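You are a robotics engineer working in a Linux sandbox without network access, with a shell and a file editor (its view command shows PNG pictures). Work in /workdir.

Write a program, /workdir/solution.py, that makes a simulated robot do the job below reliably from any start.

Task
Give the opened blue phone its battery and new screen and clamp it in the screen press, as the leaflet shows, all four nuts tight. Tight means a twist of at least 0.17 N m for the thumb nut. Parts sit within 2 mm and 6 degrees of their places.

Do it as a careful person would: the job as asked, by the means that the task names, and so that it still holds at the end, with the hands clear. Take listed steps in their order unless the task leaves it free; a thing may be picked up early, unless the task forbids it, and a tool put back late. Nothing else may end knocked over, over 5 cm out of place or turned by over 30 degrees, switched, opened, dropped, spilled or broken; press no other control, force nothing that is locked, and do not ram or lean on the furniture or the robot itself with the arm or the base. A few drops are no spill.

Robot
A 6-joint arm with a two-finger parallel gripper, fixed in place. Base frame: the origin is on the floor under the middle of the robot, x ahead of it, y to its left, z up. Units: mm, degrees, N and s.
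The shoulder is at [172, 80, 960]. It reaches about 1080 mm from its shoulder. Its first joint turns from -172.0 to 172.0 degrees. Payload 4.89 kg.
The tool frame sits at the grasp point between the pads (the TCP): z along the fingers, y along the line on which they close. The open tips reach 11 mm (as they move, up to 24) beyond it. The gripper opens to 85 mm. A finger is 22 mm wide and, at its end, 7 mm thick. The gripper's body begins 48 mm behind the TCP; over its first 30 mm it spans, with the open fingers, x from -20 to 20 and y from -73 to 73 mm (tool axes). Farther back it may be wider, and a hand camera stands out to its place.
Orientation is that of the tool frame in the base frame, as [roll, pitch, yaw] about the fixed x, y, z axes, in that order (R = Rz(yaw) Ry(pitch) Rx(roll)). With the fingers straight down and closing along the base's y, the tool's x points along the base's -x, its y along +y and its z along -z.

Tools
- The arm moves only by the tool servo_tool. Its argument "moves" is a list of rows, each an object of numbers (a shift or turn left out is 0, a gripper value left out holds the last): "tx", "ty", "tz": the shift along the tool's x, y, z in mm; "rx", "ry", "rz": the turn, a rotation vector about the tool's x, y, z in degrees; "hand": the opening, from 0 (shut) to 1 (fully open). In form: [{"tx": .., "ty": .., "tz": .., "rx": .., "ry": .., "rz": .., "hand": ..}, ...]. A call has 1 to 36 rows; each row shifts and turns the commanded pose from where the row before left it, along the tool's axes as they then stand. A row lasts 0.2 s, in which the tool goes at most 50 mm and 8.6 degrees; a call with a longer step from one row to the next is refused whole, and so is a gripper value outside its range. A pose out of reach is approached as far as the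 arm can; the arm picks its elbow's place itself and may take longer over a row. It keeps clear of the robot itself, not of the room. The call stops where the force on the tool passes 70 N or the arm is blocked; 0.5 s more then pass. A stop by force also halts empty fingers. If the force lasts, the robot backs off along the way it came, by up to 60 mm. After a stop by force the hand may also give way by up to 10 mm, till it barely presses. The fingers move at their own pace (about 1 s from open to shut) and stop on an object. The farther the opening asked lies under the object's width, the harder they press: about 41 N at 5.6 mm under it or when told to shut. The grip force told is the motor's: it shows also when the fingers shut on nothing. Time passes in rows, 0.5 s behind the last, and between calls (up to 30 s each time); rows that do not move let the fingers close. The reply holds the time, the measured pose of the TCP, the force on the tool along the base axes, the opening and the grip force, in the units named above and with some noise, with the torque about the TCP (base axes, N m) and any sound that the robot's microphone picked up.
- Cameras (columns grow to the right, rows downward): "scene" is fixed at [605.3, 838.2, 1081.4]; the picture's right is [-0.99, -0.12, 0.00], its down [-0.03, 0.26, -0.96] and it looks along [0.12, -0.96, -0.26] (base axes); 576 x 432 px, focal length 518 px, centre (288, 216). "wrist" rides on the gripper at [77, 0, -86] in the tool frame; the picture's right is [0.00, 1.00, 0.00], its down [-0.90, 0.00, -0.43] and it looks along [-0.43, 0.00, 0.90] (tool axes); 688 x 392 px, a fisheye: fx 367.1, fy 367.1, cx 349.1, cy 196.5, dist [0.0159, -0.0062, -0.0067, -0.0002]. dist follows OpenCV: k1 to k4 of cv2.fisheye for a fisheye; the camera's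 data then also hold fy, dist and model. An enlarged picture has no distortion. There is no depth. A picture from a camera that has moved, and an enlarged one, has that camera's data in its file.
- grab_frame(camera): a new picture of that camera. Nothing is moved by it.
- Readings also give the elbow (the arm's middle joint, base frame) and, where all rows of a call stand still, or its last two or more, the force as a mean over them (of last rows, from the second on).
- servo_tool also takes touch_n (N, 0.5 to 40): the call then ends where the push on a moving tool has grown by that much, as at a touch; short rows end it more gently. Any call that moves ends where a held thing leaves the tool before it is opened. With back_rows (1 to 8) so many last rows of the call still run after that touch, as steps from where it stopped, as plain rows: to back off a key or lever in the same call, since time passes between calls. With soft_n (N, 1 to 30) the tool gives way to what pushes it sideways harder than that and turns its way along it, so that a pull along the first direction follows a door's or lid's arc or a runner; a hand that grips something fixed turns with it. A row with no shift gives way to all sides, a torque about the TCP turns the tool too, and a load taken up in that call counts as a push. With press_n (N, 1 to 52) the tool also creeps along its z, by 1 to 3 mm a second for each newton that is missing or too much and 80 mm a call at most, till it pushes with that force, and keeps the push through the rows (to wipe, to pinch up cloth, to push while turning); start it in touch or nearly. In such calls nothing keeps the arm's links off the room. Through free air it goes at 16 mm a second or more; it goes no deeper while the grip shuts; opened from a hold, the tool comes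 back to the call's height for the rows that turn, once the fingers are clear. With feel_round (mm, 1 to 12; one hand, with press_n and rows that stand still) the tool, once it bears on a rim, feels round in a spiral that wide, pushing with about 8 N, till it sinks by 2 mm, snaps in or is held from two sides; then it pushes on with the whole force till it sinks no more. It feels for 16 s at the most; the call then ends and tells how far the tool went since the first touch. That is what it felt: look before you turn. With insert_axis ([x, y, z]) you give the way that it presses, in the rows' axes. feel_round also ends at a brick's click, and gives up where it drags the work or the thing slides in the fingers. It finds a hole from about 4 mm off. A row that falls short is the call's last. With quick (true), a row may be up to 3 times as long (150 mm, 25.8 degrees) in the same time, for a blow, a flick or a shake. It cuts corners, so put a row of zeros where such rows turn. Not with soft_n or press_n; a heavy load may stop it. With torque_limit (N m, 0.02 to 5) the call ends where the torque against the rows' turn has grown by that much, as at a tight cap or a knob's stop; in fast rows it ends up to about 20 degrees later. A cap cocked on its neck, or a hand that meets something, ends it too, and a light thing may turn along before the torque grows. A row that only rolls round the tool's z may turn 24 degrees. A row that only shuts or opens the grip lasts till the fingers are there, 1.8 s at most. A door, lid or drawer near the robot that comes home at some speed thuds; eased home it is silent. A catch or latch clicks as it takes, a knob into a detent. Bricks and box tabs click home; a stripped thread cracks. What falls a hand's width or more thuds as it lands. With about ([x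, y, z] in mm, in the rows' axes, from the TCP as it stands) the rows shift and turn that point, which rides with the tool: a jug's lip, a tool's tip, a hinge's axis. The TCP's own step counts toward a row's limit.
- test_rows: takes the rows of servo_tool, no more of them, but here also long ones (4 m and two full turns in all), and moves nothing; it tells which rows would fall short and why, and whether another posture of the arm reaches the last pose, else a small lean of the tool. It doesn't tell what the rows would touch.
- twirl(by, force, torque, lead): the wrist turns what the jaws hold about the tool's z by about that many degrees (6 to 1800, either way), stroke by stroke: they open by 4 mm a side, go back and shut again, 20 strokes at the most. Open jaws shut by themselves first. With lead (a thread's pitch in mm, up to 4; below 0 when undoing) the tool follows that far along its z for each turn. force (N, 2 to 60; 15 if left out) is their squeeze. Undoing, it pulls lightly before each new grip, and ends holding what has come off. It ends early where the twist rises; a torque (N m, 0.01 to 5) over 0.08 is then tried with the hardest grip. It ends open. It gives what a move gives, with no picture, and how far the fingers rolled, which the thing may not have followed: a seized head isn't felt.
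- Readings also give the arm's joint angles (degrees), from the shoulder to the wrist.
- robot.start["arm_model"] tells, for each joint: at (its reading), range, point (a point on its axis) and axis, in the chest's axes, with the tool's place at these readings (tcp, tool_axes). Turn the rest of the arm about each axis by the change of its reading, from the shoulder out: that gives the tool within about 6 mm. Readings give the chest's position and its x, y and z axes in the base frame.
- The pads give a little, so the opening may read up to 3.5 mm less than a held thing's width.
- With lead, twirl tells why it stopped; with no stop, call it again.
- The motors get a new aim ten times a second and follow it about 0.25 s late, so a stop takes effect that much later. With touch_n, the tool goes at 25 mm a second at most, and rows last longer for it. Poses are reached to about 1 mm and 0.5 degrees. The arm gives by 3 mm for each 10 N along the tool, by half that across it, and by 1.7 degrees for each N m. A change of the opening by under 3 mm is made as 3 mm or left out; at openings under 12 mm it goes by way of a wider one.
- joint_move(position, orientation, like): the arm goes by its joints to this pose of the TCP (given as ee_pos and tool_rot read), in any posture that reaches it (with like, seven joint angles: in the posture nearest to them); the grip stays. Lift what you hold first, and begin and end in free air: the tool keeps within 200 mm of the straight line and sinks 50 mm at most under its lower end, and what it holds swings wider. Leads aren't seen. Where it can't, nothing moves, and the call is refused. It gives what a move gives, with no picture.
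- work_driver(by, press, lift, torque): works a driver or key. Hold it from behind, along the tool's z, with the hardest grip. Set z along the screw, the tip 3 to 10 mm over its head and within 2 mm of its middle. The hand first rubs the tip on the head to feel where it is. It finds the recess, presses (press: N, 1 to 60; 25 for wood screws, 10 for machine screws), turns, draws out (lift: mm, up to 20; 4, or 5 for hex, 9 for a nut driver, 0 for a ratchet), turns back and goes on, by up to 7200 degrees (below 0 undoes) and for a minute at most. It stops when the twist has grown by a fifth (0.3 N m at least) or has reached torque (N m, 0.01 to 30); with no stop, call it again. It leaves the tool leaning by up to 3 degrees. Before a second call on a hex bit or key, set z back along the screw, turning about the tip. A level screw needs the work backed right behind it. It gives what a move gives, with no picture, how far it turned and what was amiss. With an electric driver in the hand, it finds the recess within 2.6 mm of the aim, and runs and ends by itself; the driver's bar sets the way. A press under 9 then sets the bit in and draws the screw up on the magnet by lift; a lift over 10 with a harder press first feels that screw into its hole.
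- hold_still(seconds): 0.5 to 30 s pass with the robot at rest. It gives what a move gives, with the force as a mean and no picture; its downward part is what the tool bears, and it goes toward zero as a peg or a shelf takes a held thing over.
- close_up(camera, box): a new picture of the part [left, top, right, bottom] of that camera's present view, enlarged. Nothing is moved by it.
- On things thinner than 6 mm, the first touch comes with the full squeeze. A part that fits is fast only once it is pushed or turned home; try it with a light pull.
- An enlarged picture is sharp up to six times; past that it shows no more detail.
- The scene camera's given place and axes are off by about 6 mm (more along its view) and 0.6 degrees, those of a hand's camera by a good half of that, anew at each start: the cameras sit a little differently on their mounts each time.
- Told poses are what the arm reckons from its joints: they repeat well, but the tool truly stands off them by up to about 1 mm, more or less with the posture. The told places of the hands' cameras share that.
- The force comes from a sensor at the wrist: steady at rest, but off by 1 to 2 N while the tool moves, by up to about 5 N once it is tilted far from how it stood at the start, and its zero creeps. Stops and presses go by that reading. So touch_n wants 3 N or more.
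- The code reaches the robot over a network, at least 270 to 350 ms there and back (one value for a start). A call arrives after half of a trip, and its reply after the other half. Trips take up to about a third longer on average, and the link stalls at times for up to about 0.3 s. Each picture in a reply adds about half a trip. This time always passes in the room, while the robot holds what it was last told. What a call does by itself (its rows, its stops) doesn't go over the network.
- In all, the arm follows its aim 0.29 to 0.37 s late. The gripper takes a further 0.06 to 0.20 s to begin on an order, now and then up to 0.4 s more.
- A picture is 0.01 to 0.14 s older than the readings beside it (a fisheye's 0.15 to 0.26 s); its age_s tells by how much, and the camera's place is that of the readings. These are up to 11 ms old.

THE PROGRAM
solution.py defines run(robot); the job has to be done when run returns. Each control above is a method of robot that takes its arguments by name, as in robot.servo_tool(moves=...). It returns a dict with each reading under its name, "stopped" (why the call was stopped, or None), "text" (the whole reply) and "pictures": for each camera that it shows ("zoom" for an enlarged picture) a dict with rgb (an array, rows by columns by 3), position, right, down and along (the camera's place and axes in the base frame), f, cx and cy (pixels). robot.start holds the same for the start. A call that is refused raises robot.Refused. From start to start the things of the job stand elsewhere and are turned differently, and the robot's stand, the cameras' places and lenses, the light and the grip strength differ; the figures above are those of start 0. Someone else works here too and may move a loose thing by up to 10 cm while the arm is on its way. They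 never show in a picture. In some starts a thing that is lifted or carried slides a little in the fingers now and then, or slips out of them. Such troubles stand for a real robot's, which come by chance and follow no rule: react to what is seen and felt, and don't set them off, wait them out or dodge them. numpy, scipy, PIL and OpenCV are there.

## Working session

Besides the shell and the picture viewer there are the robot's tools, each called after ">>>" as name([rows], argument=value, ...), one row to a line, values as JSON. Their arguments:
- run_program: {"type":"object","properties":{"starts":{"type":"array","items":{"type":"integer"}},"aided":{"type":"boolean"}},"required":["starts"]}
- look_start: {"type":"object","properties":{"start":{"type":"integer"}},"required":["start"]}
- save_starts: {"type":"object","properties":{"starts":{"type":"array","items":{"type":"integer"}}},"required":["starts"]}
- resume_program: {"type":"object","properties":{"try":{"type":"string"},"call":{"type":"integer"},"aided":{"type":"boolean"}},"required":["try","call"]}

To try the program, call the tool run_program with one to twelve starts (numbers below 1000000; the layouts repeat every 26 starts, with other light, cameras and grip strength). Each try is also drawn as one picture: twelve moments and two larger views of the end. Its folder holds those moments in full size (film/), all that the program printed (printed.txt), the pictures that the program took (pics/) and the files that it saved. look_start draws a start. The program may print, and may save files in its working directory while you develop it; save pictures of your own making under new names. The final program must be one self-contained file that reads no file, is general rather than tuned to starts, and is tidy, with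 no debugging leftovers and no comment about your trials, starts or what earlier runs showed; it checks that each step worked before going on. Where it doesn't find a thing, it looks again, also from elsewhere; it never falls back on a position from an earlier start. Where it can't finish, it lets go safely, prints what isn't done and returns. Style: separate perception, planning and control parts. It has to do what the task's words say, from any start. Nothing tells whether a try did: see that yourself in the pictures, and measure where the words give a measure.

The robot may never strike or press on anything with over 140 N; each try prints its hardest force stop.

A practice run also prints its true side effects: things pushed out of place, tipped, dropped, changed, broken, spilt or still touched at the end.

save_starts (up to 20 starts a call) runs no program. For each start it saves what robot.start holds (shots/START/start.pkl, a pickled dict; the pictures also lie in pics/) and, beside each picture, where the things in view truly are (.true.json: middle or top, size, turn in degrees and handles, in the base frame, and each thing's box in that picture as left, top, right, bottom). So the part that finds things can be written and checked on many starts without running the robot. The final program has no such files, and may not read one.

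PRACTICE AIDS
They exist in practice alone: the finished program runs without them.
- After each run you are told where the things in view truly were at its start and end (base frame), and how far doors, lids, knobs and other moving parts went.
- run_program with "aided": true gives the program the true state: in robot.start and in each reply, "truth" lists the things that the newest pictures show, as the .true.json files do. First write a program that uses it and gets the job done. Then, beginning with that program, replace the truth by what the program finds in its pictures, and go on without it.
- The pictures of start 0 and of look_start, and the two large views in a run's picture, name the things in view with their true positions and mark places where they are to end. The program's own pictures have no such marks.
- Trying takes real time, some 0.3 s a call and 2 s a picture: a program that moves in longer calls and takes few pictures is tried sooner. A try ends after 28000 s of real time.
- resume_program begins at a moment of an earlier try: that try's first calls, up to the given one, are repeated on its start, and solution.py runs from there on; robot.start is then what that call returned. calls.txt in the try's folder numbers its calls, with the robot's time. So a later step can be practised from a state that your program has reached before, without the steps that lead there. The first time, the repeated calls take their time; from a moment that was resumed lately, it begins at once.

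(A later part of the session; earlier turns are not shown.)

>>> run_program(starts=[1,2,4,6,8,9,11,12,14,18,22,24], aided=true)

```text
start 1: the program ran to its end; ended at 2080 s after 789 calls; force stops 0; side effects: none; picture: runs/026_start1/film.png
truly, at the start (base frame, mm): press base middle [746.0, -206.0, 775.0], turned -83.0 degrees; end stop middle [728.0, -538.0, 757.0], turned -69.0 degrees; end stop middle [720.0, -359.0, 757.0], turned 74.0 degrees; thick pad middle [762.0, -80.0, 746.0], turned -87.0 degrees; top pad middle [560.0, -65.0, 746.0], turned -94.0 degrees; opened phone middle [755.0, 22.0, 746.0], turned -89.0 degrees; flat battery middle [590.0, 140.0, 756.0], turned -85.0 degrees; new screen middle [598.0, 55.0, 755.0], turned -85.0 degrees; press plate middle [802.0, 116.0, 746.0], turned -105.0 degrees; clamp bar middle [634.0, -543.0, 747.0], turned 24.0 degrees; clamp bar middle [821.0, -444.0, 747.0], turned -168.0 degrees; thumb nut middle [660.0, -56.0, 749.0], turned 136.0 degrees; thumb nut middle [597.0, -415.0, 749.0], turned -61.0 degrees; thumb nut middle [550.0, -298.0, 749.0], turned -88.0 degrees; thumb nut middle [529.0, -351.0, 749.0], turned -53.0 degrees; air nozzle middle [730.0, 400.0, 930.0], turned -90.0 degrees
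truly, at the end (base frame, mm): press base middle [746.0, -206.0, 775.0], turned -83.0 degrees; end stop middle [811.0, -198.0, 771.0], turned -83.0 degrees; end stop middle [682.0, -214.0, 771.0], turned 97.0 degrees; thick pad middle [746.0, -206.0, 760.0], turned 97.0 degrees; top pad middle [747.0, -206.0, 777.0], turned -83.0 degrees; opened phone middle [747.0, -206.0, 768.0], turned -83.0 degrees; press plate middle [747.0, -206.0, 785.0], turned -83.0 degrees; clamp bar middle [778.0, -202.0, 795.0], turned -83.0 degrees; clamp bar middle [715.0, -209.0, 794.0], turned 97.0 degrees; thumb nut middle [772.0, -157.0, 808.0], turned 13.0 degrees; thumb nut middle [720.0, -254.0, 806.0], turned 75.0 degrees; thumb nut middle [783.0, -246.0, 806.0], turned -100.0 degrees; thumb nut middle [708.0, -165.0, 806.0], turned -36.0 degrees; leaflet middle [1005.0, -127.0, 875.0], turned -86.0 degrees; parts board middle [595.0, 92.0, 748.0], turned -85.0 degrees

start 2: the program ran to its end; ended at 2076 s after 863 calls; force stops 0; side effects: none; picture: runs/026_start2/film.png
truly, at the start (base frame, mm): press base middle [783.0, -90.0, 775.0], turned -89.0 degrees; end stop middle [852.0, -385.0, 757.0], turned -170.0 degrees; end stop middle [1050.0, -275.0, 757.0], turned -102.0 degrees; thick pad middle [847.0, 59.0, 746.0], turned -97.0 degrees; top pad middle [617.0, -120.0, 746.0], turned -13.0 degrees; opened phone middle [826.0, 161.0, 746.0], turned -89.0 degrees; flat battery middle [644.0, 290.0, 756.0], turned -89.0 degrees; new screen middle [645.0, 204.0, 755.0], turned -89.0 degrees; press plate middle [857.0, 270.0, 746.0], turned 127.0 degrees; clamp bar middle [706.0, -264.0, 747.0], turned 80.0 degrees; clamp bar middle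 [954.0, -291.0, 747.0], turned 169.0 degrees; thumb nut middle [576.0, -217.0, 749.0], turned -24.0 degrees; thumb nut middle [864.0, -312.0, 749.0], turned 80.0 degrees; thumb nut middle [690.0, 91.0, 749.0], turned -93.0 degrees; thumb nut middle [811.0, -210.0, 749.0], turned -62.0 degrees
truly, at the end (base frame, mm): press base middle [783.0, -90.0, 775.0], turned -89.0 degrees; end stop middle [718.0, -91.0, 771.0], turned 91.0 degrees; end stop middle [848.0, -89.0, 771.0], turned -89.0 degrees; thick pad middle [783.0, -90.0, 760.0], turned -89.0 degrees; top pad middle [783.0, -90.0, 777.0], turned -89.0 degrees; opened phone middle [783.0, -90.0, 768.0], turned -89.0 degrees; press plate middle [782.0, -90.0, 785.0], turned 91.0 degrees; clamp bar middle [751.0, -90.0, 794.0], turned 91.0 degrees; clamp bar middle [815.0, -89.0, 794.0], turned -90.0 degrees; thumb nut middle [815.0, -134.0, 807.0], turned -103.0 degrees; thumb nut middle [751.0, -135.0, 809.0], turned -148.0 degrees; thumb nut middle [750.0, -45.0, 808.0], turned -72.0 degrees; thumb nut middle [814.0, -44.0, 811.0], turned -97.0 degrees; leaflet middle [1091.0, 31.0, 875.0], turned -84.0 degrees

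start 4: the program ran to its end; ended at 2208 s after 895 calls; force stops 0; side effects: none; picture: runs/026_start4/film.png
truly, at the start (base frame, mm): press base middle [656.0, -58.0, 775.0], turned 80.0 degrees; end stop middle [820.0, -43.0, 757.0], turned 96.0 degrees; end stop middle [548.0, -192.0, 757.0], turned 78.0 degrees; thick pad middle [836.0, 71.0, 746.0], turned -94.0 degrees; top pad middle [573.0, 71.0, 746.0], turned -88.0 degrees; opened phone middle [840.0, 170.0, 746.0], turned 81.0 degrees; flat battery middle [625.0, 261.0, 756.0], turned -72.0 degrees; new screen middle [651.0, 179.0, 755.0], turned -72.0 degrees; press plate middle [927.0, 269.0, 746.0], turned 76.0 degrees; clamp bar middle [617.0, -257.0, 747.0], turned -113.0 degrees; clamp bar middle [540.0, -312.0, 747.0], turned 80.0 degrees; thumb nut middle [772.0, -174.0, 749.0], turned 154.0 degrees; thumb nut middle [782.0, -315.0, 749.0], turned 129.0 degrees; thumb nut middle [701.0, -266.0, 749.0], turned 8.0 degrees; thumb nut middle [508.0, -106.0, 749.0], turned -169.0 degrees; zoom lens middle [590.0, -554.0, 789.0], turned -90.0 degrees
truly, at the end (base frame, mm): press base middle [656.0, -58.0, 775.0], turned 80.0 degrees; end stop middle [592.0, -46.0, 771.0], turned 80.0 degrees; end stop middle [720.0, -69.0, 771.0], turned -100.0 degrees; thick pad middle [656.0, -58.0, 760.0], turned -100.0 degrees; top pad middle [657.0, -57.0, 777.0], turned -100.0 degrees; opened phone middle [656.0, -58.0, 768.0], turned 80.0 degrees; press plate middle [656.0, -58.0, 785.0], turned -100.0 degrees; clamp bar middle [687.0, -64.0, 794.0], turned 80.0 degrees; clamp bar middle [624.0, -53.0, 794.0], turned 79.0 degrees; thumb nut middle [679.0, -108.0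, 807.0], turned -62.0 degrees; thumb nut middle [695.0, -19.0, 806.0], turned -152.0 degrees; thumb nut middle [632.0, -8.0, 806.0], turned 155.0 degrees; thumb nut middle [616.0, -97.0, 807.0], turned 43.0 degrees; parts board middle [640.0, 215.0, 748.0], turned -72.0 degrees; leaflet middle [1076.0, -74.0, 875.0], turned -84.0 degrees

start 6: the program ran to its end; ended at 2786 s after 1026 calls; force stops 0; side effects: none; picture: runs/026_start6/film.png
truly, at the start (base frame, mm): press base middle [851.0, -138.0, 775.0], turned 89.0 degrees; end stop middle [820.0, -363.0, 757.0], turned -95.0 degrees; end stop middle [906.0, -278.0, 757.0], turned -72.0 degrees; thick pad middle [959.0, -10.0, 746.0], turned 117.0 degrees; top pad middle [803.0, 12.0, 746.0], turned -80.0 degrees; opened phone middle [960.0, 104.0, 746.0], turned -78.0 degrees; flat battery middle [747.0, 212.0, 756.0], turned -82.0 degrees; new screen middle [760.0, 127.0, 755.0], turned -82.0 degrees; press plate middle [934.0, 223.0, 746.0], turned 127.0 degrees; clamp bar middle [986.0, -217.0, 747.0], turned 87.0 degrees; clamp bar middle [1017.0, -434.0, 747.0], turned 71.0 degrees; thumb nut middle [883.0, -348.0, 749.0], turned -73.0 degrees; thumb nut middle [693.0, -207.0, 749.0], turned 69.0 degrees; thumb nut middle [731.0, -366.0, 749.0], turned 68.0 degrees; thumb nut middle [883.0, -424.0, 749.0], turned -141.0 degrees
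truly, at the end (base frame, mm): press base middle [851.0, -138.0, 775.0], turned 89.0 degrees; end stop middle [916.0, -139.0, 771.0], turned -91.0 degrees; end stop middle [786.0, -138.0, 771.0], turned 90.0 degrees; thick pad middle [851.0, -138.0, 760.0], turned -90.0 degrees; top pad middle [851.0, -139.0, 777.0], turned -91.0 degrees; opened phone middle [851.0, -139.0, 768.0], turned 89.0 degrees; press plate middle [851.0, -138.0, 785.0], turned 89.0 degrees; clamp bar middle [819.0, -138.0, 794.0], turned -91.0 degrees; clamp bar middle [883.0, -139.0, 794.0], turned 89.0 degrees; thumb nut middle [883.0, -94.0, 806.0], turned 10.0 degrees; thumb nut middle [882.0, -184.0, 806.0], turned 139.0 degrees; thumb nut middle [818.0, -183.0, 807.0], turned -78.0 degrees; thumb nut middle [819.0, -93.0, 807.0], turned -78.0 degrees; leaflet middle [1184.0, -95.0, 875.0], turned -90.0 degrees; parts board middle [754.0, 164.0, 748.0], turned -82.0 degrees

start 8: the program ran to its end; ended at 2585 s after 996 calls; force stops 0; side effects: none; picture: runs/026_start8/film.png
truly, at the start (base frame, mm): press base middle [876.0, -162.0, 775.0], turned -95.0 degrees; end stop middle [698.0, -254.0, 757.0], turned 147.0 degrees; end stop middle [713.0, -383.0, 757.0], turned -106.0 degrees; thick pad middle [966.0, -33.0, 746.0], turned 102.0 degrees; top pad middle [696.0, -32.0, 746.0], turned -95.0 degrees; opened phone middle [930.0, 63.0, 746.0], turned -90.0 degrees; flat battery middle [753.0, 160.0, 756.0], turned -85.0 degrees; new screen middle [759.0, 74.0, 755.0], turned -85.0 degrees; press plate middle [968.0, 142.0, 746.0], turned -88.0 degrees; clamp bar middle [873.0, -314.0, 747.0], turned -102.0 degrees; clamp bar middle [960.0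, -360.0, 747.0], turned 68.0 degrees; thumb nut middle [797.0, -496.0, 748.0], turned -173.0 degrees; thumb nut middle [781.0, -268.0, 749.0], turned -131.0 degrees; thumb nut middle [714.0, -179.0, 749.0], turned 40.0 degrees; thumb nut middle [883.0, -406.0, 749.0], turned -91.0 degrees; parts board middle [756.0, 112.0, 748.0], turned -85.0 degrees
truly, at the end (base frame, mm): press base middle [876.0, -162.0, 775.0], turned -95.0 degrees; end stop middle [811.0, -157.0, 771.0], turned 85.0 degrees; end stop middle [941.0, -168.0, 771.0], turned -95.0 degrees; thick pad middle [876.0, -163.0, 760.0], turned 85.0 degrees; top pad middle [877.0, -163.0, 777.0], turned -95.0 degrees; opened phone middle [876.0, -162.0, 768.0], turned -95.0 degrees; press plate middle [876.0, -163.0, 785.0], turned -95.0 degrees; clamp bar middle [908.0, -165.0, 794.0], turned -95.0 degrees; clamp bar middle [844.0, -160.0, 794.0], turned -94.0 degrees; thumb nut middle [911.0, -120.0, 809.0], turned 114.0 degrees; thumb nut middle [848.0, -115.0, 807.0], turned -24.0 degrees; thumb nut middle [904.0, -210.0, 806.0], turned 85.0 degrees; thumb nut middle [840.0, -205.0, 807.0], turned 60.0 degrees; leaflet middle [1182.0, -148.0, 875.0], turned -84.0 degrees; parts board middle [756.0, 112.0, 748.0], turned -85.0 degrees

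start 9: the program ran to its end; ended at 2404 s after 931 calls; force stops 0; side effects: none; picture: runs/026_start9/film.png
truly, at the start (base frame, mm): press base middle [853.0, -94.0, 775.0], turned 3.0 degrees; end stop middle [856.0, -346.0, 757.0], turned -40.0 degrees; end stop middle [976.0, -229.0, 757.0], turned 47.0 degrees; thick pad middle [882.0, 69.0, 746.0], turned -86.0 degrees; top pad middle [665.0, -117.0, 746.0], turned 4.0 degrees; opened phone middle [869.0, 158.0, 746.0], turned -96.0 degrees; flat battery middle [683.0, 162.0, 756.0], turned -86.0 degrees; new screen middle [689.0, 76.0, 755.0], turned -86.0 degrees; press plate middle [945.0, 271.0, 746.0], turned -180.0 degrees; clamp bar middle [659.0, -352.0, 747.0], turned 14.0 degrees; clamp bar middle [759.0, -362.0, 747.0], turned 72.0 degrees; thumb nut middle [795.0, -238.0, 749.0], turned -112.0 degrees; thumb nut middle [658.0, -223.0, 749.0], turned -175.0 degrees; thumb nut middle [972.0, -111.0, 749.0], turned -141.0 degrees; thumb nut middle [939.0, -310.0, 749.0], turned 27.0 degrees; parts board middle [687.0, 114.0, 748.0], turned -86.0 degrees
truly, at the end (base frame, mm): press base middle [853.0, -94.0, 775.0], turned 3.0 degrees; end stop middle [858.0, -160.0, 771.0], turned -177.0 degrees; end stop middle [850.0, -30.0, 771.0], turned 3.0 degrees; thick pad middle [854.0, -94.0, 760.0], turned 3.0 degrees; top pad middle [854.0, -95.0, 777.0], turned 3.0 degrees; opened phone middle [854.0, -94.0, 768.0], turned 3.0 degrees; press plate middle [854.0, -95.0, 785.0], turned 3.0 degrees; clamp bar middle [852.0, -63.0, 794.0], turned 3.0 degrees; clamp bar middle [856.0, -127.0, 794.0], turned 3.0 degrees; thumb nut middle [810.0, -129.0, 806.0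], turned -139.0 degrees; thumb nut middle [896.0, -60.0, 806.0], turned -85.0 degrees; thumb nut middle [807.0, -65.0, 807.0], turned -42.0 degrees; thumb nut middle [900.0, -124.0, 807.0], turned 39.0 degrees; leaflet middle [1154.0, 47.0, 875.0], turned -89.0 degrees; parts board middle [687.0, 114.0, 748.0], turned -86.0 degrees

start 11: the program ran to its end; ended at 2622 s after 1020 calls; force stops 0; side effects: none; picture: runs/026_start11/film.png
truly, at the start (base frame, mm): press base middle [838.0, -201.0, 775.0], turned -90.0 degrees; end stop middle [1033.0, -382.0, 757.0], turned 89.0 degrees; end stop middle [818.0, -394.0, 757.0], turned -7.0 degrees; thick pad middle [978.0, -88.0, 746.0], turned -89.0 degrees; top pad middle [781.0, -80.0, 746.0], turned -91.0 degrees; opened phone middle [938.0, 9.0, 746.0], turned 82.0 degrees; flat battery middle [733.0, 111.0, 756.0], turned -76.0 degrees; new screen middle [753.0, 28.0, 755.0], turned -76.0 degrees; press plate middle [996.0, 96.0, 746.0], turned 89.0 degrees; clamp bar middle [797.0, -528.0, 747.0], turned 98.0 degrees; clamp bar middle [703.0, -339.0, 747.0], turned -82.0 degrees; thumb nut middle [926.0, -324.0, 749.0], turned -51.0 degrees; thumb nut middle [736.0, -447.0, 749.0], turned 127.0 degrees; thumb nut middle [778.0, -319.0, 749.0], turned -42.0 degrees; thumb nut middle [1034.0, -206.0, 749.0], turned -77.0 degrees
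truly, at the end (base frame, mm): press base middle [839.0, -200.0, 775.0], turned -89.0 degrees; end stop middle [904.0, -200.0, 771.0], turned -89.0 degrees; end stop middle [774.0, -201.0, 771.0], turned 91.0 degrees; thick pad middle [840.0, -201.0, 760.0], turned -89.0 degrees; top pad middle [839.0, -200.0, 777.0], turned -90.0 degrees; opened phone middle [840.0, -200.0, 768.0], turned -89.0 degrees; press plate middle [839.0, -200.0, 785.0], turned 91.0 degrees; clamp bar middle [807.0, -201.0, 794.0], turned 90.0 degrees; clamp bar middle [871.0, -201.0, 794.0], turned 90.0 degrees; thumb nut middle [870.0, -155.0, 808.0], turned 49.0 degrees; thumb nut middle [806.0, -156.0, 810.0], turned -13.0 degrees; thumb nut middle [871.0, -245.0, 807.0], turned 94.0 degrees; thumb nut middle [807.0, -246.0, 809.0], turned 3.0 degrees; parts board middle [744.0, 65.0, 748.0], turned -76.0 degrees; leaflet middle [1186.0, -204.0, 875.0], turned -89.0 degrees

start 12: the program ran to its end; ended at 3399 s after 1326 calls; force stops 0; side effects: none; picture: runs/026_start12/film.png
truly, at the start (base frame, mm): press base middle [877.0, -116.0, 775.0], turned -93.0 degrees; end stop middle [876.0, -314.0, 757.0], turned -144.0 degrees; end stop middle [858.0, -403.0, 757.0], turned -82.0 degrees; thick pad middle [948.0, 9.0, 746.0], turned 103.0 degrees; top pad middle [783.0, 20.0, 746.0], turned -96.0 degrees; opened phone middle [988.0, 113.0, 746.0], turned -84.0 degrees; flat battery middle [775.0, 221.0, 756.0], turned -111.0 degrees; new screen middle [744.0, 141.0, 755.0], turned -111.0 degrees; press plate middle [976.0, 243.0, 746.0], turned -102.0 degrees; clamp bar middle [759.0, -397.0, 747.0], turned -176.0 degrees; clamp bar middle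 [714.0, -143.0, 747.0], turned 131.0 degrees; thumb nut middle [988.0, -242.0, 749.0], turned -26.0 degrees; thumb nut middle [936.0, -241.0, 749.0], turned -172.0 degrees; thumb nut middle [774.0, -294.0, 749.0], turned -142.0 degrees; thumb nut middle [1040.0, -86.0, 749.0], turned 173.0 degrees
truly, at the end (base frame, mm): press base middle [877.0, -116.0, 775.0], turned -93.0 degrees; end stop middle [812.0, -113.0, 771.0], turned 87.0 degrees; end stop middle [942.0, -120.0, 771.0], turned -93.0 degrees; thick pad middle [877.0, -116.0, 760.0], turned 87.0 degrees; top pad middle [877.0, -117.0, 777.0], turned -93.0 degrees; opened phone middle [877.0, -116.0, 768.0], turned -93.0 degrees; press plate middle [877.0, -116.0, 785.0], turned -93.0 degrees; clamp bar middle [845.0, -114.0, 794.0], turned 87.0 degrees; clamp bar middle [909.0, -119.0, 794.0], turned 87.0 degrees; thumb nut middle [911.0, -73.0, 809.0], turned 24.0 degrees; thumb nut middle [847.0, -70.0, 810.0], turned 45.0 degrees; thumb nut middle [906.0, -163.0, 810.0], turned 49.0 degrees; thumb nut middle [842.0, -159.0, 811.0], turned 16.0 degrees; leaflet middle [1215.0, -106.0, 875.0], turned -78.0 degrees; parts board middle [758.0, 176.0, 748.0], turned -111.0 degrees

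start 14: the program ran to its end; ended at 2286 s after 843 calls; force stops 0; side effects: none; picture: runs/026_start14/film.png
truly, at the start (base frame, mm): press base middle [824.0, -152.0, 775.0], turned -90.0 degrees; end stop middle [869.0, -282.0, 757.0], turned -104.0 degrees; end stop middle [811.0, -483.0, 757.0], turned 17.0 degrees; thick pad middle [938.0, -34.0, 746.0], turned 81.0 degrees; top pad middle [658.0, -99.0, 746.0], turned -158.0 degrees; opened phone middle [905.0, 76.0, 746.0], turned -90.0 degrees; flat battery middle [714.0, 161.0, 756.0], turned -94.0 degrees; new screen middle [707.0, 75.0, 755.0], turned -94.0 degrees; press plate middle [877.0, 185.0, 746.0], turned -112.0 degrees; clamp bar middle [650.0, -299.0, 747.0], turned -35.0 degrees; clamp bar middle [1031.0, -390.0, 747.0], turned 85.0 degrees; thumb nut middle [882.0, -432.0, 749.0], turned -41.0 degrees; thumb nut middle [938.0, -413.0, 749.0], turned 91.0 degrees; thumb nut middle [783.0, -416.0, 749.0], turned 48.0 degrees; thumb nut middle [653.0, -392.0, 749.0], turned -60.0 degrees
truly, at the end (base frame, mm): press base middle [824.0, -152.0, 775.0], turned -90.0 degrees; end stop middle [759.0, -152.0, 771.0], turned 90.0 degrees; end stop middle [889.0, -152.0, 771.0], turned -90.0 degrees; thick pad middle [825.0, -152.0, 760.0], turned 90.0 degrees; top pad middle [825.0, -152.0, 777.0], turned -90.0 degrees; opened phone middle [825.0, -151.0, 768.0], turned -90.0 degrees; press plate middle [825.0, -152.0, 785.0], turned -90.0 degrees; clamp bar middle [856.0, -152.0, 794.0], turned -90.0 degrees; clamp bar middle [792.0, -152.0, 794.0], turned 90.0 degrees; thumb nut middle [856.0, -107.0, 806.0], turned 53.0 degrees; thumb nut middle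 [792.0, -197.0, 806.0], turned 147.0 degrees; thumb nut middle [792.0, -107.0, 806.0], turned 152.0 degrees; thumb nut middle [856.0, -197.0, 806.0], turned 71.0 degrees; parts board middle [710.0, 113.0, 748.0], turned -94.0 degrees; leaflet middle [1163.0, -63.0, 875.0], turned -80.0 degrees

start 18: the program ran to its end; ended at 1935 s after 694 calls; force stops 0; side effects: none; picture: runs/026_start18/film.png
truly, at the start (base frame, mm): press base middle [900.0, -112.0, 775.0], turned -89.0 degrees; end stop middle [951.0, -233.0, 757.0], turned 17.0 degrees; end stop middle [1006.0, -379.0, 757.0], turned 118.0 degrees; thick pad middle [947.0, 34.0, 746.0], turned -92.0 degrees; top pad middle [703.0, -47.0, 746.0], turned -167.0 degrees; opened phone middle [916.0, 114.0, 746.0], turned -87.0 degrees; flat battery middle [759.0, 185.0, 756.0], turned -87.0 degrees; new screen middle [763.0, 100.0, 755.0], turned -87.0 degrees; press plate middle [980.0, 223.0, 746.0], turned 126.0 degrees; clamp bar middle [826.0, -348.0, 747.0], turned 92.0 degrees; clamp bar middle [695.0, -296.0, 747.0], turned -128.0 degrees; thumb nut middle [825.0, -9.0, 749.0], turned 111.0 degrees; thumb nut middle [768.0, -277.0, 749.0], turned 66.0 degrees; thumb nut middle [1046.0, -34.0, 749.0], turned 2.0 degrees; thumb nut middle [983.0, -298.0, 749.0], turned 98.0 degrees
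truly, at the end (base frame, mm): press base middle [900.0, -112.0, 775.0], turned -89.0 degrees; end stop middle [835.0, -113.0, 771.0], turned 91.0 degrees; end stop middle [965.0, -110.0, 771.0], turned -89.0 degrees; thick pad middle [900.0, -112.0, 760.0], turned -89.0 degrees; top pad middle [900.0, -112.0, 777.0], turned -89.0 degrees; opened phone middle [900.0, -112.0, 768.0], turned -89.0 degrees; press plate middle [901.0, -19.0, 746.0], turned -90.0 degrees; clamp bar middle [826.0, -348.0, 747.0], turned 92.0 degrees; clamp bar middle [695.0, -296.0, 747.0], turned -128.0 degrees; thumb nut middle [825.0, -9.0, 749.0], turned 111.0 degrees; thumb nut middle [768.0, -277.0, 749.0], turned 66.0 degrees; thumb nut middle [1046.0, -34.0, 749.0], turned 2.0 degrees; thumb nut middle [983.0, -298.0, 749.0], turned 98.0 degrees; parts board middle [761.0, 137.0, 748.0], turned -87.0 degrees; leaflet middle [1201.0, -7.0, 875.0], turned -97.0 degrees; burnt heater middle [945.0, 335.0, 780.0], turned -90.0 degrees

start 22: the program ran to its end; ended at 2636 s after 988 calls; force stops 0; side effects: none; picture: runs/026_start22/film.png
truly, at the start (base frame, mm): press base middle [830.0, -105.0, 775.0], turned -90.0 degrees; end stop middle [978.0, -130.0, 757.0], turned -4.0 degrees; end stop middle [981.0, -395.0, 757.0], turned -94.0 degrees; thick pad middle [871.0, 10.0, 746.0], turned -83.0 degrees; top pad middle [708.0, 12.0, 746.0], turned 88.0 degrees; opened phone middle [885.0, 99.0, 746.0], turned -91.0 degrees; flat battery middle [722.0, 226.0, 756.0], turned -103.0 degrees; new screen middle [703.0, 142.0, 755.0], turned -103.0 degrees; press plate middle [979.0, 203.0, 746.0], turned -101.0 degrees; clamp bar middle [873.0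, -437.0, 747.0], turned 155.0 degrees; clamp bar middle [919.0, -258.0, 747.0], turned 66.0 degrees; thumb nut middle [669.0, -183.0, 749.0], turned -126.0 degrees; thumb nut middle [719.0, -242.0, 749.0], turned -25.0 degrees; thumb nut middle [652.0, -344.0, 749.0], turned 11.0 degrees; thumb nut middle [900.0, -354.0, 749.0], turned -35.0 degrees; parts board middle [711.0, 179.0, 748.0], turned -103.0 degrees
truly, at the end (base frame, mm): press base middle [830.0, -105.0, 775.0], turned -90.0 degrees; end stop middle [765.0, -105.0, 771.0], turned 90.0 degrees; end stop middle [895.0, -105.0, 771.0], turned -90.0 degrees; thick pad middle [831.0, -106.0, 760.0], turned -90.0 degrees; top pad middle [830.0, -105.0, 777.0], turned 90.0 degrees; opened phone middle [831.0, -105.0, 768.0], turned -90.0 degrees; press plate middle [829.0, -105.0, 785.0], turned -90.0 degrees; clamp bar middle [798.0, -105.0, 794.0], turned 90.0 degrees; clamp bar middle [862.0, -105.0, 794.0], turned 89.0 degrees; thumb nut middle [798.0, -60.0, 806.0], turned 13.0 degrees; thumb nut middle [798.0, -150.0, 807.0], turned 173.0 degrees; thumb nut middle [862.0, -60.0, 808.0], turned 118.0 degrees; thumb nut middle [862.0, -150.0, 806.0], turned 38.0 degrees; leaflet middle [1174.0, -140.0, 875.0], turned -77.0 degrees; parts board middle [711.0, 179.0, 748.0], turned -103.0 degrees

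start 24: the program ran to its end; ended at 3044 s after 1151 calls; force stops 0; side effects: none; picture: runs/026_start24/film.png
truly, at the start (base frame, mm): press base middle [837.0, -189.0, 775.0], turned -88.0 degrees; end stop middle [958.0, -301.0, 757.0], turned 9.0 degrees; end stop middle [791.0, -335.0, 757.0], turned -163.0 degrees; thick pad middle [880.0, -77.0, 746.0], turned -90.0 degrees; top pad middle [655.0, -134.0, 746.0], turned -114.0 degrees; opened phone middle [874.0, 0.0, 746.0], turned 88.0 degrees; flat battery middle [690.0, 99.0, 756.0], turned -82.0 degrees; new screen middle [702.0, 14.0, 755.0], turned -82.0 degrees; press plate middle [953.0, 122.0, 746.0], turned -108.0 degrees; clamp bar middle [751.0, -450.0, 747.0], turned 128.0 degrees; clamp bar middle [873.0, -446.0, 747.0], turned -29.0 degrees; thumb nut middle [860.0, -365.0, 749.0], turned 29.0 degrees; thumb nut middle [702.0, -300.0, 749.0], turned 56.0 degrees; thumb nut middle [753.0, -547.0, 748.0], turned 134.0 degrees; thumb nut middle [635.0, -433.0, 749.0], turned -167.0 degrees
truly, at the end (base frame, mm): press base middle [836.0, -189.0, 775.0], turned -88.0 degrees; end stop middle [901.0, -186.0, 771.0], turned -88.0 degrees; end stop middle [771.0, -192.0, 771.0], turned 92.0 degrees; thick pad middle [837.0, -188.0, 760.0], turned -88.0 degrees; top pad middle [837.0, -189.0, 777.0], turned -88.0 degrees; opened phone middle [837.0, -189.0, 768.0], turned -88.0 degrees; press plate middle [836.0, -189.0, 785.0], turned -88.0 degrees; clamp bar middle [868.0, -188.0, 794.0], turned 92.0 degrees; clamp bar middle [805.0, -190.0, 794.0], turned -88.0 degrees; thumb nut middle [866.0, -142.0, 807.0], turned 106.0 degrees; thumb nut middle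 [870.0, -232.0, 806.0], turned 127.0 degrees; thumb nut middle [806.0, -235.0, 810.0], turned -73.0 degrees; thumb nut middle [803.0, -145.0, 810.0], turned 72.0 degrees; leaflet middle [1153.0, -182.0, 875.0], turned -96.0 degrees; parts board middle [696.0, 51.0, 748.0], turned -82.0 degrees
```

```bash
cd /workdir; ls; ls runs | tail -30; wc -l src/*.py; cat dev/opts.py; cat dev/inject.py; cat dev/digest.py
```

```text
__pycache__
build.sh
dev
pics
runs
shots
solution.py
src
src_v24
start0
024_start40
024_start43
024_start44
024_start47
024_start48
024_start50
025_start0
025_start1
025_start10
025_start11
025_start2
025_start3
025_start4
025_start5
025_start6
025_start7
025_start8
025_start9
026_start1
026_start11
026_start12
026_start14
026_start18
026_start2
026_start22
026_start24
026_start4
026_start6
026_start8
026_start9
   162 src/1_geometry.py
   232 src/2_catalogue.py
   203 src/3_perception.py
    89 src/4a_search.py
   156 src/4b_stereo.py
   356 src/5a_planning.py
   174 src/5b_rescue.py
   138 src/6_control.py
   233 src/7a_lookout.py
   466 src/7b_job.py
  2209 total
SALT = 1; QUICK = True

import random
INJ = dict(rnd=None, n=0, p=0.5, most=9)
_follow = Arm.follow
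def _inj_follow(self, poses, rest=1, opening=None, **options):
    if INJ['rnd'] is None:
        INJ['rnd'] = random.Random(int(sum(self.robot.start['pictures']['wrist']['rgb'].ravel()[::97].astype(int))) + SALT)
    rnd = INJ['rnd']; caller = sys._getframe(1).f_code.co_name
    p = INJ['p'] * (0.25 if DBG['job'].hands.held and DBG['job'].hands.held[1].awkward else 1) * (0.4 if INJ.get('last') == len(DBG['job'].done) else 1)
    if self.holding and caller == 'move' and len(poses) > 5 and INJ['n'] < INJ['most'] and rnd.random() < p:
        i = rnd.randrange(2, min(len(poses), 34)); poses = (poses + poses[-1:] * 2)[:i + 2]; rows = []
        for pose in poses:
            s, self.aim = self.aim.inv() @ pose, pose
            rows.append(dict(zip(("tx", "ty", "tz", "rx", "ry", "rz"), map(float, [*s.p, *turn_of(s.R)]))))
        rows[max(0, len(rows) - 4)]['hand'] = min(1, (self.holding + 6) / 85)
        INJ['n'] += 1; INJ['last'] = len(DBG['job'].done); self.send(rows); self.holding = None; self.aim = self.pose
        log('INJECT', INJ['n'], DBG['job'].hands.held[0].kind.name, i, self.pose.p)
        raise Trouble("the part slipped out of the fingers")
    return _follow(self, poses, rest, opening, **options)
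Arm.follow = _inj_follow
if QUICK: Hands.tighten = lambda self: [1]
import sys,glob,re
for d in sorted(glob.glob(f'/workdir/runs/{sys.argv[1]}_start*'),key=lambda d:int(d.split('start')[-1])):
    L=open(d+'/log.txt').read().split('\n'); print('==',d.split('/')[-1])
    pat=re.compile(sys.argv[2]); n=0
    for l in L:
        if pat.search(l):
            print(re.sub(r'<[-\d. ]+r [-\d. ]+yaw [-\d.]+> (?=[\d.]+ <)','',l)[:170]); n+=1
            if n>=int(sys.argv[3] if len(sys.argv)>3 else 30): break
```

```bash
cd /workdir; cat src/7b_job.py
```

```text
class Hands:
    """Takes, carries and sets down the parts, and turns the nuts."""

    def __init__(self, arm, lookout):
        self.arm, self.reach, self.lookout, self.eye = arm, arm.reach, lookout, lookout.eye
        self.held = None        # the thing in the fingers, and its grasp

    @property
    def scene(self):
        return self.lookout.scene

    def held_solid(self, margin=0.0):
        thing, grasp = self.held
        return thing.kind.solid.grown(margin).at(self.arm.pose @ grasp.tool.inv())

    def clear_height(self, goal):
        """The height of the TCP at which the hand, and what it holds, pass over everything on the way to the goal."""
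        hanging = max(25.0, *(pose.p[2] - whole_hand(pose, FULL_OPENING).bottom for pose in (self.arm.aim, goal)))
        if not self.held:
            return self.scene.top() + 10 + hanging
        offsets = self.held_solid().corners() - self.arm.pose.p
        lowest = np.linalg.norm(offsets, axis=1).max() if self.held[1].awkward else -offsets[:, 2].min()
        return self.scene.top(self.held[0]) + 10 + max(hanging, lowest)

    def go_over(self, pose, opening=None, rise=0.0):
        """Travel to above the pose, high enough to clear everything."""
        height = self.clear_height(pose)
        self.arm.travel(pose.raised(max(rise, height - pose.p[2])), height, opening)

    def back_off(self, rise=0.0):
        aim = self.arm.aim
        self.arm.travel(aim.raised(max(rise, self.clear_height(aim) - aim.p[2])), 0)

    def step_back(self):
        self.back_off(45)
        self.arm.jaws(FULL_OPENING)

    def ease_to(self, pose, force=8):
        """Go warily to a pose in what should be free air; returns whether something was met."""
        return self.arm.follow(self.arm.route([pose], 5.0), touch_n=force) is not None

    def shut_on(self, thing, grasp):
        kind = thing.kind
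        if self.arm.grip(grasp.width, 5.6 if kind.thin else 8 if kind.soft else FULL_OPENING):
            self.held, thing.steady = (thing, grasp), False
        log("gripped", self.arm.opening, self.arm.squeeze, self.arm.force)
        return self.held is not None

    def let_go(self, slack):
        self.arm.jaws(self.held[1].width + slack)
        self.held = None

    # ---- parts that lie level ------------------------------------------------------

    def pick(self, thing, grasp):
        kind, arm = thing.kind, self.arm

        def at_part():
            return grasp.arrival(thing.pose)

        self.go_over(at_part(), grasp.opening, grasp.bite + 12)
        if self.ease_to(at_part().raised(grasp.bite + 10)):
            raise Trouble(f"the hand met something over the {kind.name}")
        view = self.eye.look(thing.solid.grown(4).corners())
        pose, quality = self.lookout.see(thing, view, (2, 2, 0.3, 0, 0, 1.5), (2.5, 2.5, 0, 0, 0, 1.5))
        if quality < SEEN:
            raise Trouble(f"the {kind.name} is no longer under the hand")
        thing.pose = pose
        # A thin part that has left its perch is only taken well if the fingertips feel what it lies on.
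        sounding = kind.thin and abs(pose.p[2] - self.scene.mat - kind.perch - kind.height) > 3
        if arm.feel_along([at_part().raised(grasp.bite + 2.5), at_part().raised(-5 * sounding)], 6):
            rise = arm.pose.p[2] - at_part().p[2]
            log("met", rise)
            if rise > min(3.0, grasp.bite - 1):
                raise Trouble(f"the fingers met something beside the {kind.name}")
            thing.pose = pose.raised(rise + min(1.2, kind.height - grasp.bite))
        arm.settle(at_part(), (1, 1, 0.3 if grasp.bite < 4 else 0.7), 1)
        off = at_part().inv() @ arm.pose
        if not self.shut_on(thing, grasp):
            raise Trouble(f"the {kind.name} is not between the fingers")
        grasp.tool = grasp.tool @ Pose(off.p * [1, 0, 1], turn(turn_of(off.R) * [0, 1, 0]))

    def setting_down(self, goal):
        """The hand's pose that puts the held part at the goal; upright if it has swung too far in the fingers."""
        thing, grasp = self.held
        end = goal @ grasp.tool
        if can_deliver(self.scene, self.reach, thing, end, grasp.width, -1.0):
            return end
        return self.reach.within(hand_pose(end.p, spin_and_lean(end)[0]))

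    def set_down(self, end, rest):
        """Lower the held part until it bears and let it go; returns whether it bore where it should."""
        thing, _ = self.held
        if not self.ease_to(end.raised(8), 6):
            self.arm.feel_along([end.raised(-12)], 6)
        log("set down", end.inv() @ self.arm.pose, self.arm.force)
        in_place = self.arm.pose.p[2] < end.p[2] + 4
        if not in_place:
            self.scene.taken += thing.kind.solid.at(rest)
        thing.pose = rest
        self.let_go(8)
        return in_place

    def park(self, goal):
        """Set the held part down on the mat."""
        thing, grasp = self.held
        self.go_over(self.setting_down(goal))
        with suppress(Trouble):
            self.lookout.see_held(self.eye.look(self.held_solid(8).corners()), thing, grasp)
        thing.steady = self.set_down(self.setting_down(goal), goal)

    def put_away(self):
        """Set the held part down, as it hangs, at the nearest free place."""
        (thing, grasp), scene = self.held, self.scene
        thing.pose, grasp.awkward = self.arm.pose @ grasp.tool.inv(), True
        lowered = Pose(UP * (scene.mat - thing.solid.bottom))
        for goal, _ in parking_places(scene, self.reach, thing):
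            shift = Pose.flat(*goal.p[:2], 0, goal.yaw - thing.pose.yaw) @ lowered.moved(-thing.pose.p * [1, 1, 0])
            end = shift @ self.arm.pose
            if arm_fits(scene, self.reach, end) and hand_clearance(end, grasp.width + 8, scene.solids(thing)) > 3:
                break
        else:
            shift = lowered
        end = shift @ self.arm.pose
        self.go_over(end)
        self.set_down(end, shift @ thing.pose)
        self.back_off()

    def line_up(self, step, target):
        """Bring the held part to just over what guides it into its seat, correcting by sight on the way down."""
        thing, grasp = self.held
        arm = self.arm
        rises = [step.lead_in + 5, step.lead_in + 2] if step.ledge is None else [step.lead_in + 3, 3.5, 0]
        self.go_over(target())
        for rise in rises:
            view = self.eye.look(np.r_[self.scene.base.solid.corners(), self.held_solid(8).corners()])
            self.lookout.see_held(view, thing, grasp)
            self.lookout.see_base(view)
            if not can_deliver(self.scene, self.reach, thing, target(), grasp.width, -1.0):
                raise Trouble(f"the {thing.kind.name} has slid too far in the fingers")
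            here = target().raised(max(arm.aim.p[2] - target().p[2], rise + 2))
            if arm.follow(arm.route([here, target().raised(rise)], 5.0), touch_n=8):
                raise Trouble(f"the {thing.kind.name} met something over its seat")
        arm.settle(target().raised(rises[-1]), *(((0.4, 0.4, 1), 0.3) if rises[-1] else ((0.25, 0.25, 0.3), 0.2)))

    def push_home(self, end):
        """Lower the held part until it bears, easing it past a catch; returns whether it got there."""
        for _ in range(3):
            self.arm.feel_along([end.raised(-2)], 7)
            above = self.arm.pose.p[2] - end.p[2]
            if above < 1.3 or above > 8:
                break
            log("caught", end.inv() @ self.arm.pose, self.arm.force)
            pressed = end.raised(above - 2.5)
            self.arm.follow([pressed.moved(1.3 * heading(a)) for a in range(0, 540, 60)] + [pressed], touch_n=18)
            above = self.arm.pose.p[2] - end.p[2]
        log("down", end.inv() @ self.arm.pose, self.arm.force)
        return above < 1.3

    def place(self, step, goal):
        """Carry the held part to its seat and let it go there; returns whether it went home."""
        thing, grasp = self.held
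        turned = self.scene.seat(step).inv() @ goal

        def target():
            return letting_go(self.scene, step, self.scene.seat(step) @ turned @ grasp.tool, grasp.width)

        for _ in range(3):
            self.line_up(step, target)
            if step.ledge is not None or self.push_home(target().raised(THREAD_START if thing.kind is NUT else 0)):
                break
        else:
            self.put_away()
            return False
        thing.pose = self.scene.seat(step) @ turned
        if thing.kind is NUT:
            self.spin_down(thing, FREE_RUN)
        else:
            self.let_go(3.2 if thing.kind is BATTERY else 5)
        self.step_back()
        return True

    # ---- parts that lie awkwardly --------------------------------------------------

    def draw_out(self):
        """Draw the open fingers back along their length."""
        self.arm.move(self.reach.within(backed(self.arm.aim)))

    def rescue(self, thing, grasp, end, rest):
        """Take a part however it lies, and let it down on the open mat."""
        arm, at_part = self.arm, grasp.arrival(thing.pose)
        self.scene.tried.append(at_part)
        self.go_over(backed(at_part), grasp.opening, 15)
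        if self.ease_to(backed(at_part)):
            raise Trouble(f"the hand met something over the {thing.kind.name}")
        if arm.feel_along([at_part.nudged((0, 0, -grasp.bite - 3, 0, 0, 0)), at_part], 5):
            log("met", at_part.inv() @ arm.pose, arm.force)
            arm.follow([arm.aim.nudged((0, 0, -1.2, 0, 0, 0))])
        else:
            arm.follow([at_part])
        if not self.shut_on(thing, grasp):
            arm.jaws(grasp.opening)
            self.draw_out()
            raise Trouble(f"the {thing.kind.name} is not between the fingers")
        if self.ease_to(arm.aim.raised(20), 15):
            self.let_go(grasp.slack)
            self.draw_out()
            raise Trouble(f"the {thing.kind.name} is caught")
        self.go_over(end)
        self.set_down(end, rest)
        self.draw_out()

    def shove(self, thing, path, outcome):
        """Push a part along with the shut fingertips."""
        self.scene.tried.append(path[0])
        self.go_over(path[0], 0, 15)
        if self.ease_to(path[0].raised(12)) or self.arm.feel_along(path[:1], 6) and self.arm.pose.p[2] > path[0].p[2] + 2:
            raise Trouble(f"the fingers met something behind the {thing.kind.name}")
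        self.arm.feel_along(path[1:], 12)
        thing.pose, thing.steady = outcome, False
        self.back_off()

    # ---- the nuts ------------------------------------------------------------------

    def reach_for_nut(self, nut, roll):
        """Bring the open fingers down round a nut on its stud, the last joint at this angle."""
        swing = self.reach.solve(hand_pose(nut.pose.p, 0))[0]
        at_nut = hand_pose(nut.pose.p + UP * (tip_reach(NUT.width) - NUT.bite), swing - roll)
        self.arm.travel(at_nut.raised(NUT.bite + 6), at_nut.p[2] + NUT.bite + 6, NUT.width + 9)
        if self.ease_to(at_nut, 10):
            raise Trouble("the fingers met something beside a nut")

    def spin_down(self, nut, travel):
        """Run the nut in the fingers down its thread in long strokes; stops early if it binds."""
        arm, self.held = self.arm, None
        spot = np.r_[nut.pose.p[:2], arm.pose.p[2]]
        left = 360.0 * travel / THREAD_PITCH
        while True:
            stroke = np.clip(165 - self.reach.solve(arm.aim)[2], 0, left)
            spot = spot - UP * THREAD_PITCH * stroke / 360
            bound = arm.roll(stroke, spot, torque_limit=0.12)
            log("stroke", stroke, bound, arm.force, arm.twist, arm.pose.p - spot)
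            arm.jaws(NUT.width + 7)
            left -= stroke
            if bound or left < 5:
                return
            arm.aim = Pose(arm.pose.p, arm.aim.R)
            arm.roll(-min(330, 30 * math.ceil(left / 30), 165 + self.reach.solve(arm.aim)[2]), spot)
            if not arm.grip(NUT.width, 5.6):
                raise Trouble("the nut is no longer on its stud")

    def screw_on(self, nut, height):
        """Run down a nut that sits on its stud, this high above its seat."""
        self.reach_for_nut(nut, -160)
        if self.arm.grip(NUT.width):
            self.push_home(self.arm.aim.raised(min(0.0, THREAD_START - height)))
            self.spin_down(nut, min(height - 0.6, FREE_RUN))
        self.step_back()

    def turn_nut(self, nut, wanted, last_twist, typical):
        """Turn a nut on a little, or more if it lags the typical twist, in shrinking steps; returns twist and angle."""
        arm = self.arm
        self.reach_for_nut(nut, -60)
        unloaded = arm.twist
        if not arm.grip(NUT.width):
            raise Trouble("the nut is no longer on its stud")
        twist = angle = 0.0
        while twist < wanted and angle < 33 + 500 * max(0.0, typical - max(twist, last_twist)):
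            step = float(np.clip((wanted - max(twist, last_twist)) / 0.012, 4, 18))
            arm.roll(step, arm.aim.p)
            twist, angle = max(twist, arm.twist - unloaded), angle + step
            log("  turn", step, arm.twist - unloaded, arm.force)
        log("turned", angle, twist, arm.squeeze)
        arm.jaws(NUT.width + 9)
        return twist, angle

    def tighten(self):
        """Go round the nuts crosswise, so that the bars stay level, until all stay tight; returns their twists."""
        nuts = [thing for thing in self.scene.fitted if thing.kind is NUT]
        twists, tight_laps = np.zeros(len(nuts)), 0
        for lap in range(20):
            # Fingers that slip on the knurl show less than the nut holds, so the margin shrinks in the end.
            wanted = TIGHT + TWIST_MARGIN / (1 + lap // 8)
            self.lookout.see_press()
            twists, angles = np.array([self.turn_nut(nut, wanted, twist, min(wanted, np.median(twists)))
                                       for nut, twist in zip(nuts, twists)]).T
            tight_laps = tight_laps + 1 if twists.min() >= wanted else 0
            if tight_laps >= (2 if angles.max() < 9 else 3):
                break
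        return list(twists)


class Job:
    """Works through the leaflet, and recovers from mishaps."""

    def __init__(self, robot):
        self.arm = Arm(robot)
        self.reach = self.arm.reach
        self.lookout = Lookout(self.arm)
        self.hands = Hands(self.arm, self.lookout)
        self.done = []              # the parts that are in, in the leaflet's order
        self.failures = Counter()   # for each means, how often it has failed on the part in work
        self.misfits = 0            # how often the part in work has reached its seat without going in
        self.last_seen = None       # where the part in work was last

    @property
    def scene(self):
        return self.lookout.scene

    def tick_off(self, thing):
        thing.fitted = True
        self.done.append(thing)
        self.failures, self.misfits, self.scene.tried = Counter(), 0, []

    # ---- the means to get a part in; each returns whether it had a plan ------------

    def fit_in(self, thing, step):
        if way := self.misfits < 2 and plan_fitting(self.scene, self.reach, thing, step):
            log("plan fit", step.kind.name, spin_and_lean(way[0].tool), way[0].tool.p, way[0].slack, way[0].aside)
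            self.hands.pick(thing, way[0])
            self.failures.clear()
            if self.hands.place(step, way[1]) and self.lookout.is_seated(thing, step):
                self.tick_off(thing)
            else:
                self.misfits += 1
        return way

    def bring_near(self, thing, step):
        if way := plan_parking(self.scene, self.reach, thing, step):
            log("plan park", step.kind.name, spin_and_lean(way[0].tool), way[0].tool.p, way[0].slack, way[0].aside, way[1])
            self.hands.pick(thing, way[0])
            self.hands.park(way[1])
            self.failures.clear()
        return way

    def hook(self, thing, step):
        if way := plan_hooking(self.scene, self.reach, thing):
            log("plan hook", way[0][0], spin_and_lean(way[0][0]), way[1])
            self.hands.shove(thing, *way)
            self.lookout.take_stock(step.kind, thing.middle)
        return way

    def rescue(self, thing, step):
        if way := plan_rescue(self.scene, self.reach, thing):
            log("plan rescue", step.kind.name, "w", way[0].width, "bite", way[0].bite, "slack", way[0].slack, spin_and_lean(way[0].arrival(thing.pose)), spin_and_lean(way[1]), way[2], round(way[2].tilt))
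            self.hands.rescue(thing, *way)
            self.failures.clear()
        return way

    def shove(self, thing, step):
        if way := plan_shoving(self.scene, self.reach, thing):
            log("plan shove", step.kind.name, way[0])
            self.hands.shove(thing, *way)
            self.lookout.take_stock(step.kind, thing.middle)
        return way

    # ---- the steps -----------------------------------------------------------------

    def finish_in_place(self, thing, step):
        """Deal with a part that lies at its seat already; returns whether it is in."""
        if length((self.scene.seat(step).p - thing.pose.p)[:2]) > 4 or thing.pose.tilt > 12:
            return False
        view = self.lookout.see_press()
        off = self.scene.seat(step).inv() @ thing.pose
        log("in place?", off)
        if thing.kind is NUT and length(off.p[:2]) < 2.5 and 2 < off.p[2] < THREAD_START + 2.5:
            thing.pose = self.scene.seat(step).raised(off.p[2])
            self.hands.screw_on(thing, off.p[2])
            if not self.lookout.is_seated(thing, step):
                raise Trouble("the nut does not run down its stud")
            return True
        return self.lookout.settle_seat(view, thing, step)

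    def try_step(self, step):
        """One move towards getting a part in: by the first means that has a plan and has not failed too often."""
        scene = self.scene
        if not scene.loose(step.kind):
            raise Trouble(f"no {step.kind.name} was found")
        thing = min(scene.loose(step.kind), key=lambda t: (t.score <= LIKELY, t.steady, not scene.on_press(t),
                                                           self.reach.polar(t.pose.p)[0]))
        if self.misfits >= 2 and not scene.on_press(thing):
            self.misfits = 0
            if self.done:       # the part beneath may be out of place
                self.done.pop().fitted = False
            return
        self.last_seen = thing.middle
        self.lookout.inspect(thing)
        self.last_seen = thing.middle
        if self.finish_in_place(thing, step):
            return self.tick_off(thing)
        choice = [self.fit_in, self.bring_near, self.hook] * thing.pose.level + [self.rescue, self.shove]
        for means in sorted(choice, key=lambda means: self.failures[means] // 2):
            self.failures[means] += 1
            if means(thing, step):
                return
            self.failures[means] -= 1
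        raise Trouble(f"there is no way to take the {step.kind.name}")

    def free_hand(self):
        """After a mishap: raise the hand and set down what it still holds."""
        hands, arm = self.hands, self.arm
        if hands.held and not arm.holding:
            self.scene.things.remove(hands.held[0])
            self.last_seen, hands.held = arm.pose.p, None
        if not hands.held:
            arm.jaws(arm.opening + 5)
        hands.back_off()
        if hands.held:
            hands.put_away()

    def work(self):
        """Put the parts in and tighten the nuts; returns the least of their twists."""
        attempts, mishap = Counter(), None
        while attempts[len(self.done)] < ATTEMPTS:
            step = LEAFLET[min(len(self.done), len(LEAFLET) - 1)]
            attempts[len(self.done)] += 1 if self.scene.loose(step.kind) or not mishap else 7
            try:
                if mishap:
                    self.free_hand()
                    self.lookout.take_stock(step.kind, self.last_seen)
                    mishap = None
                if len(self.done) == len(LEAFLET):
                    return min(self.hands.tighten())
                self.try_step(step)
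            except MISHAPS as trouble:
                log("TROUBLE", repr(trouble))
                mishap = trouble
        raise mishap or Trouble("no attempt worked")

    def get_ready(self):
        for attempts_left in (2, 1, 0):
            try:
                self.lookout.get_bearings()
                self.last_seen = self.scene.base.pose.p
                return self.lookout.find_parts()
            except MISHAPS:
                log("TROUBLE", repr(sys.exc_info()[1]))
                if not attempts_left:
                    raise

    def withdraw(self):
        """End with empty fingers, clear of the work."""
        for _ in range(3):
            with suppress(*MISHAPS):
                if self.scene:
                    self.free_hand()
                self.arm.travel(self.arm.aim.raised(100), 0)
                return

    def run(self):
        try:
            self.get_ready()
            if self.work() < TIGHT:
                raise Trouble("the fingers slip on a nut before it is tight")
            print("The phone is clamped in the press.")
        except MISHAPS as trouble:
            to_do = [f"putting in the {step.kind.name}" for step in LEAFLET[len(self.done):]] + ["tightening the nuts"]
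            print(f"Stopped because {trouble}. Not done: {', '.join(to_do)}.")
        finally:
            self.withdraw()


def run(robot):
    Job(robot).run()
```

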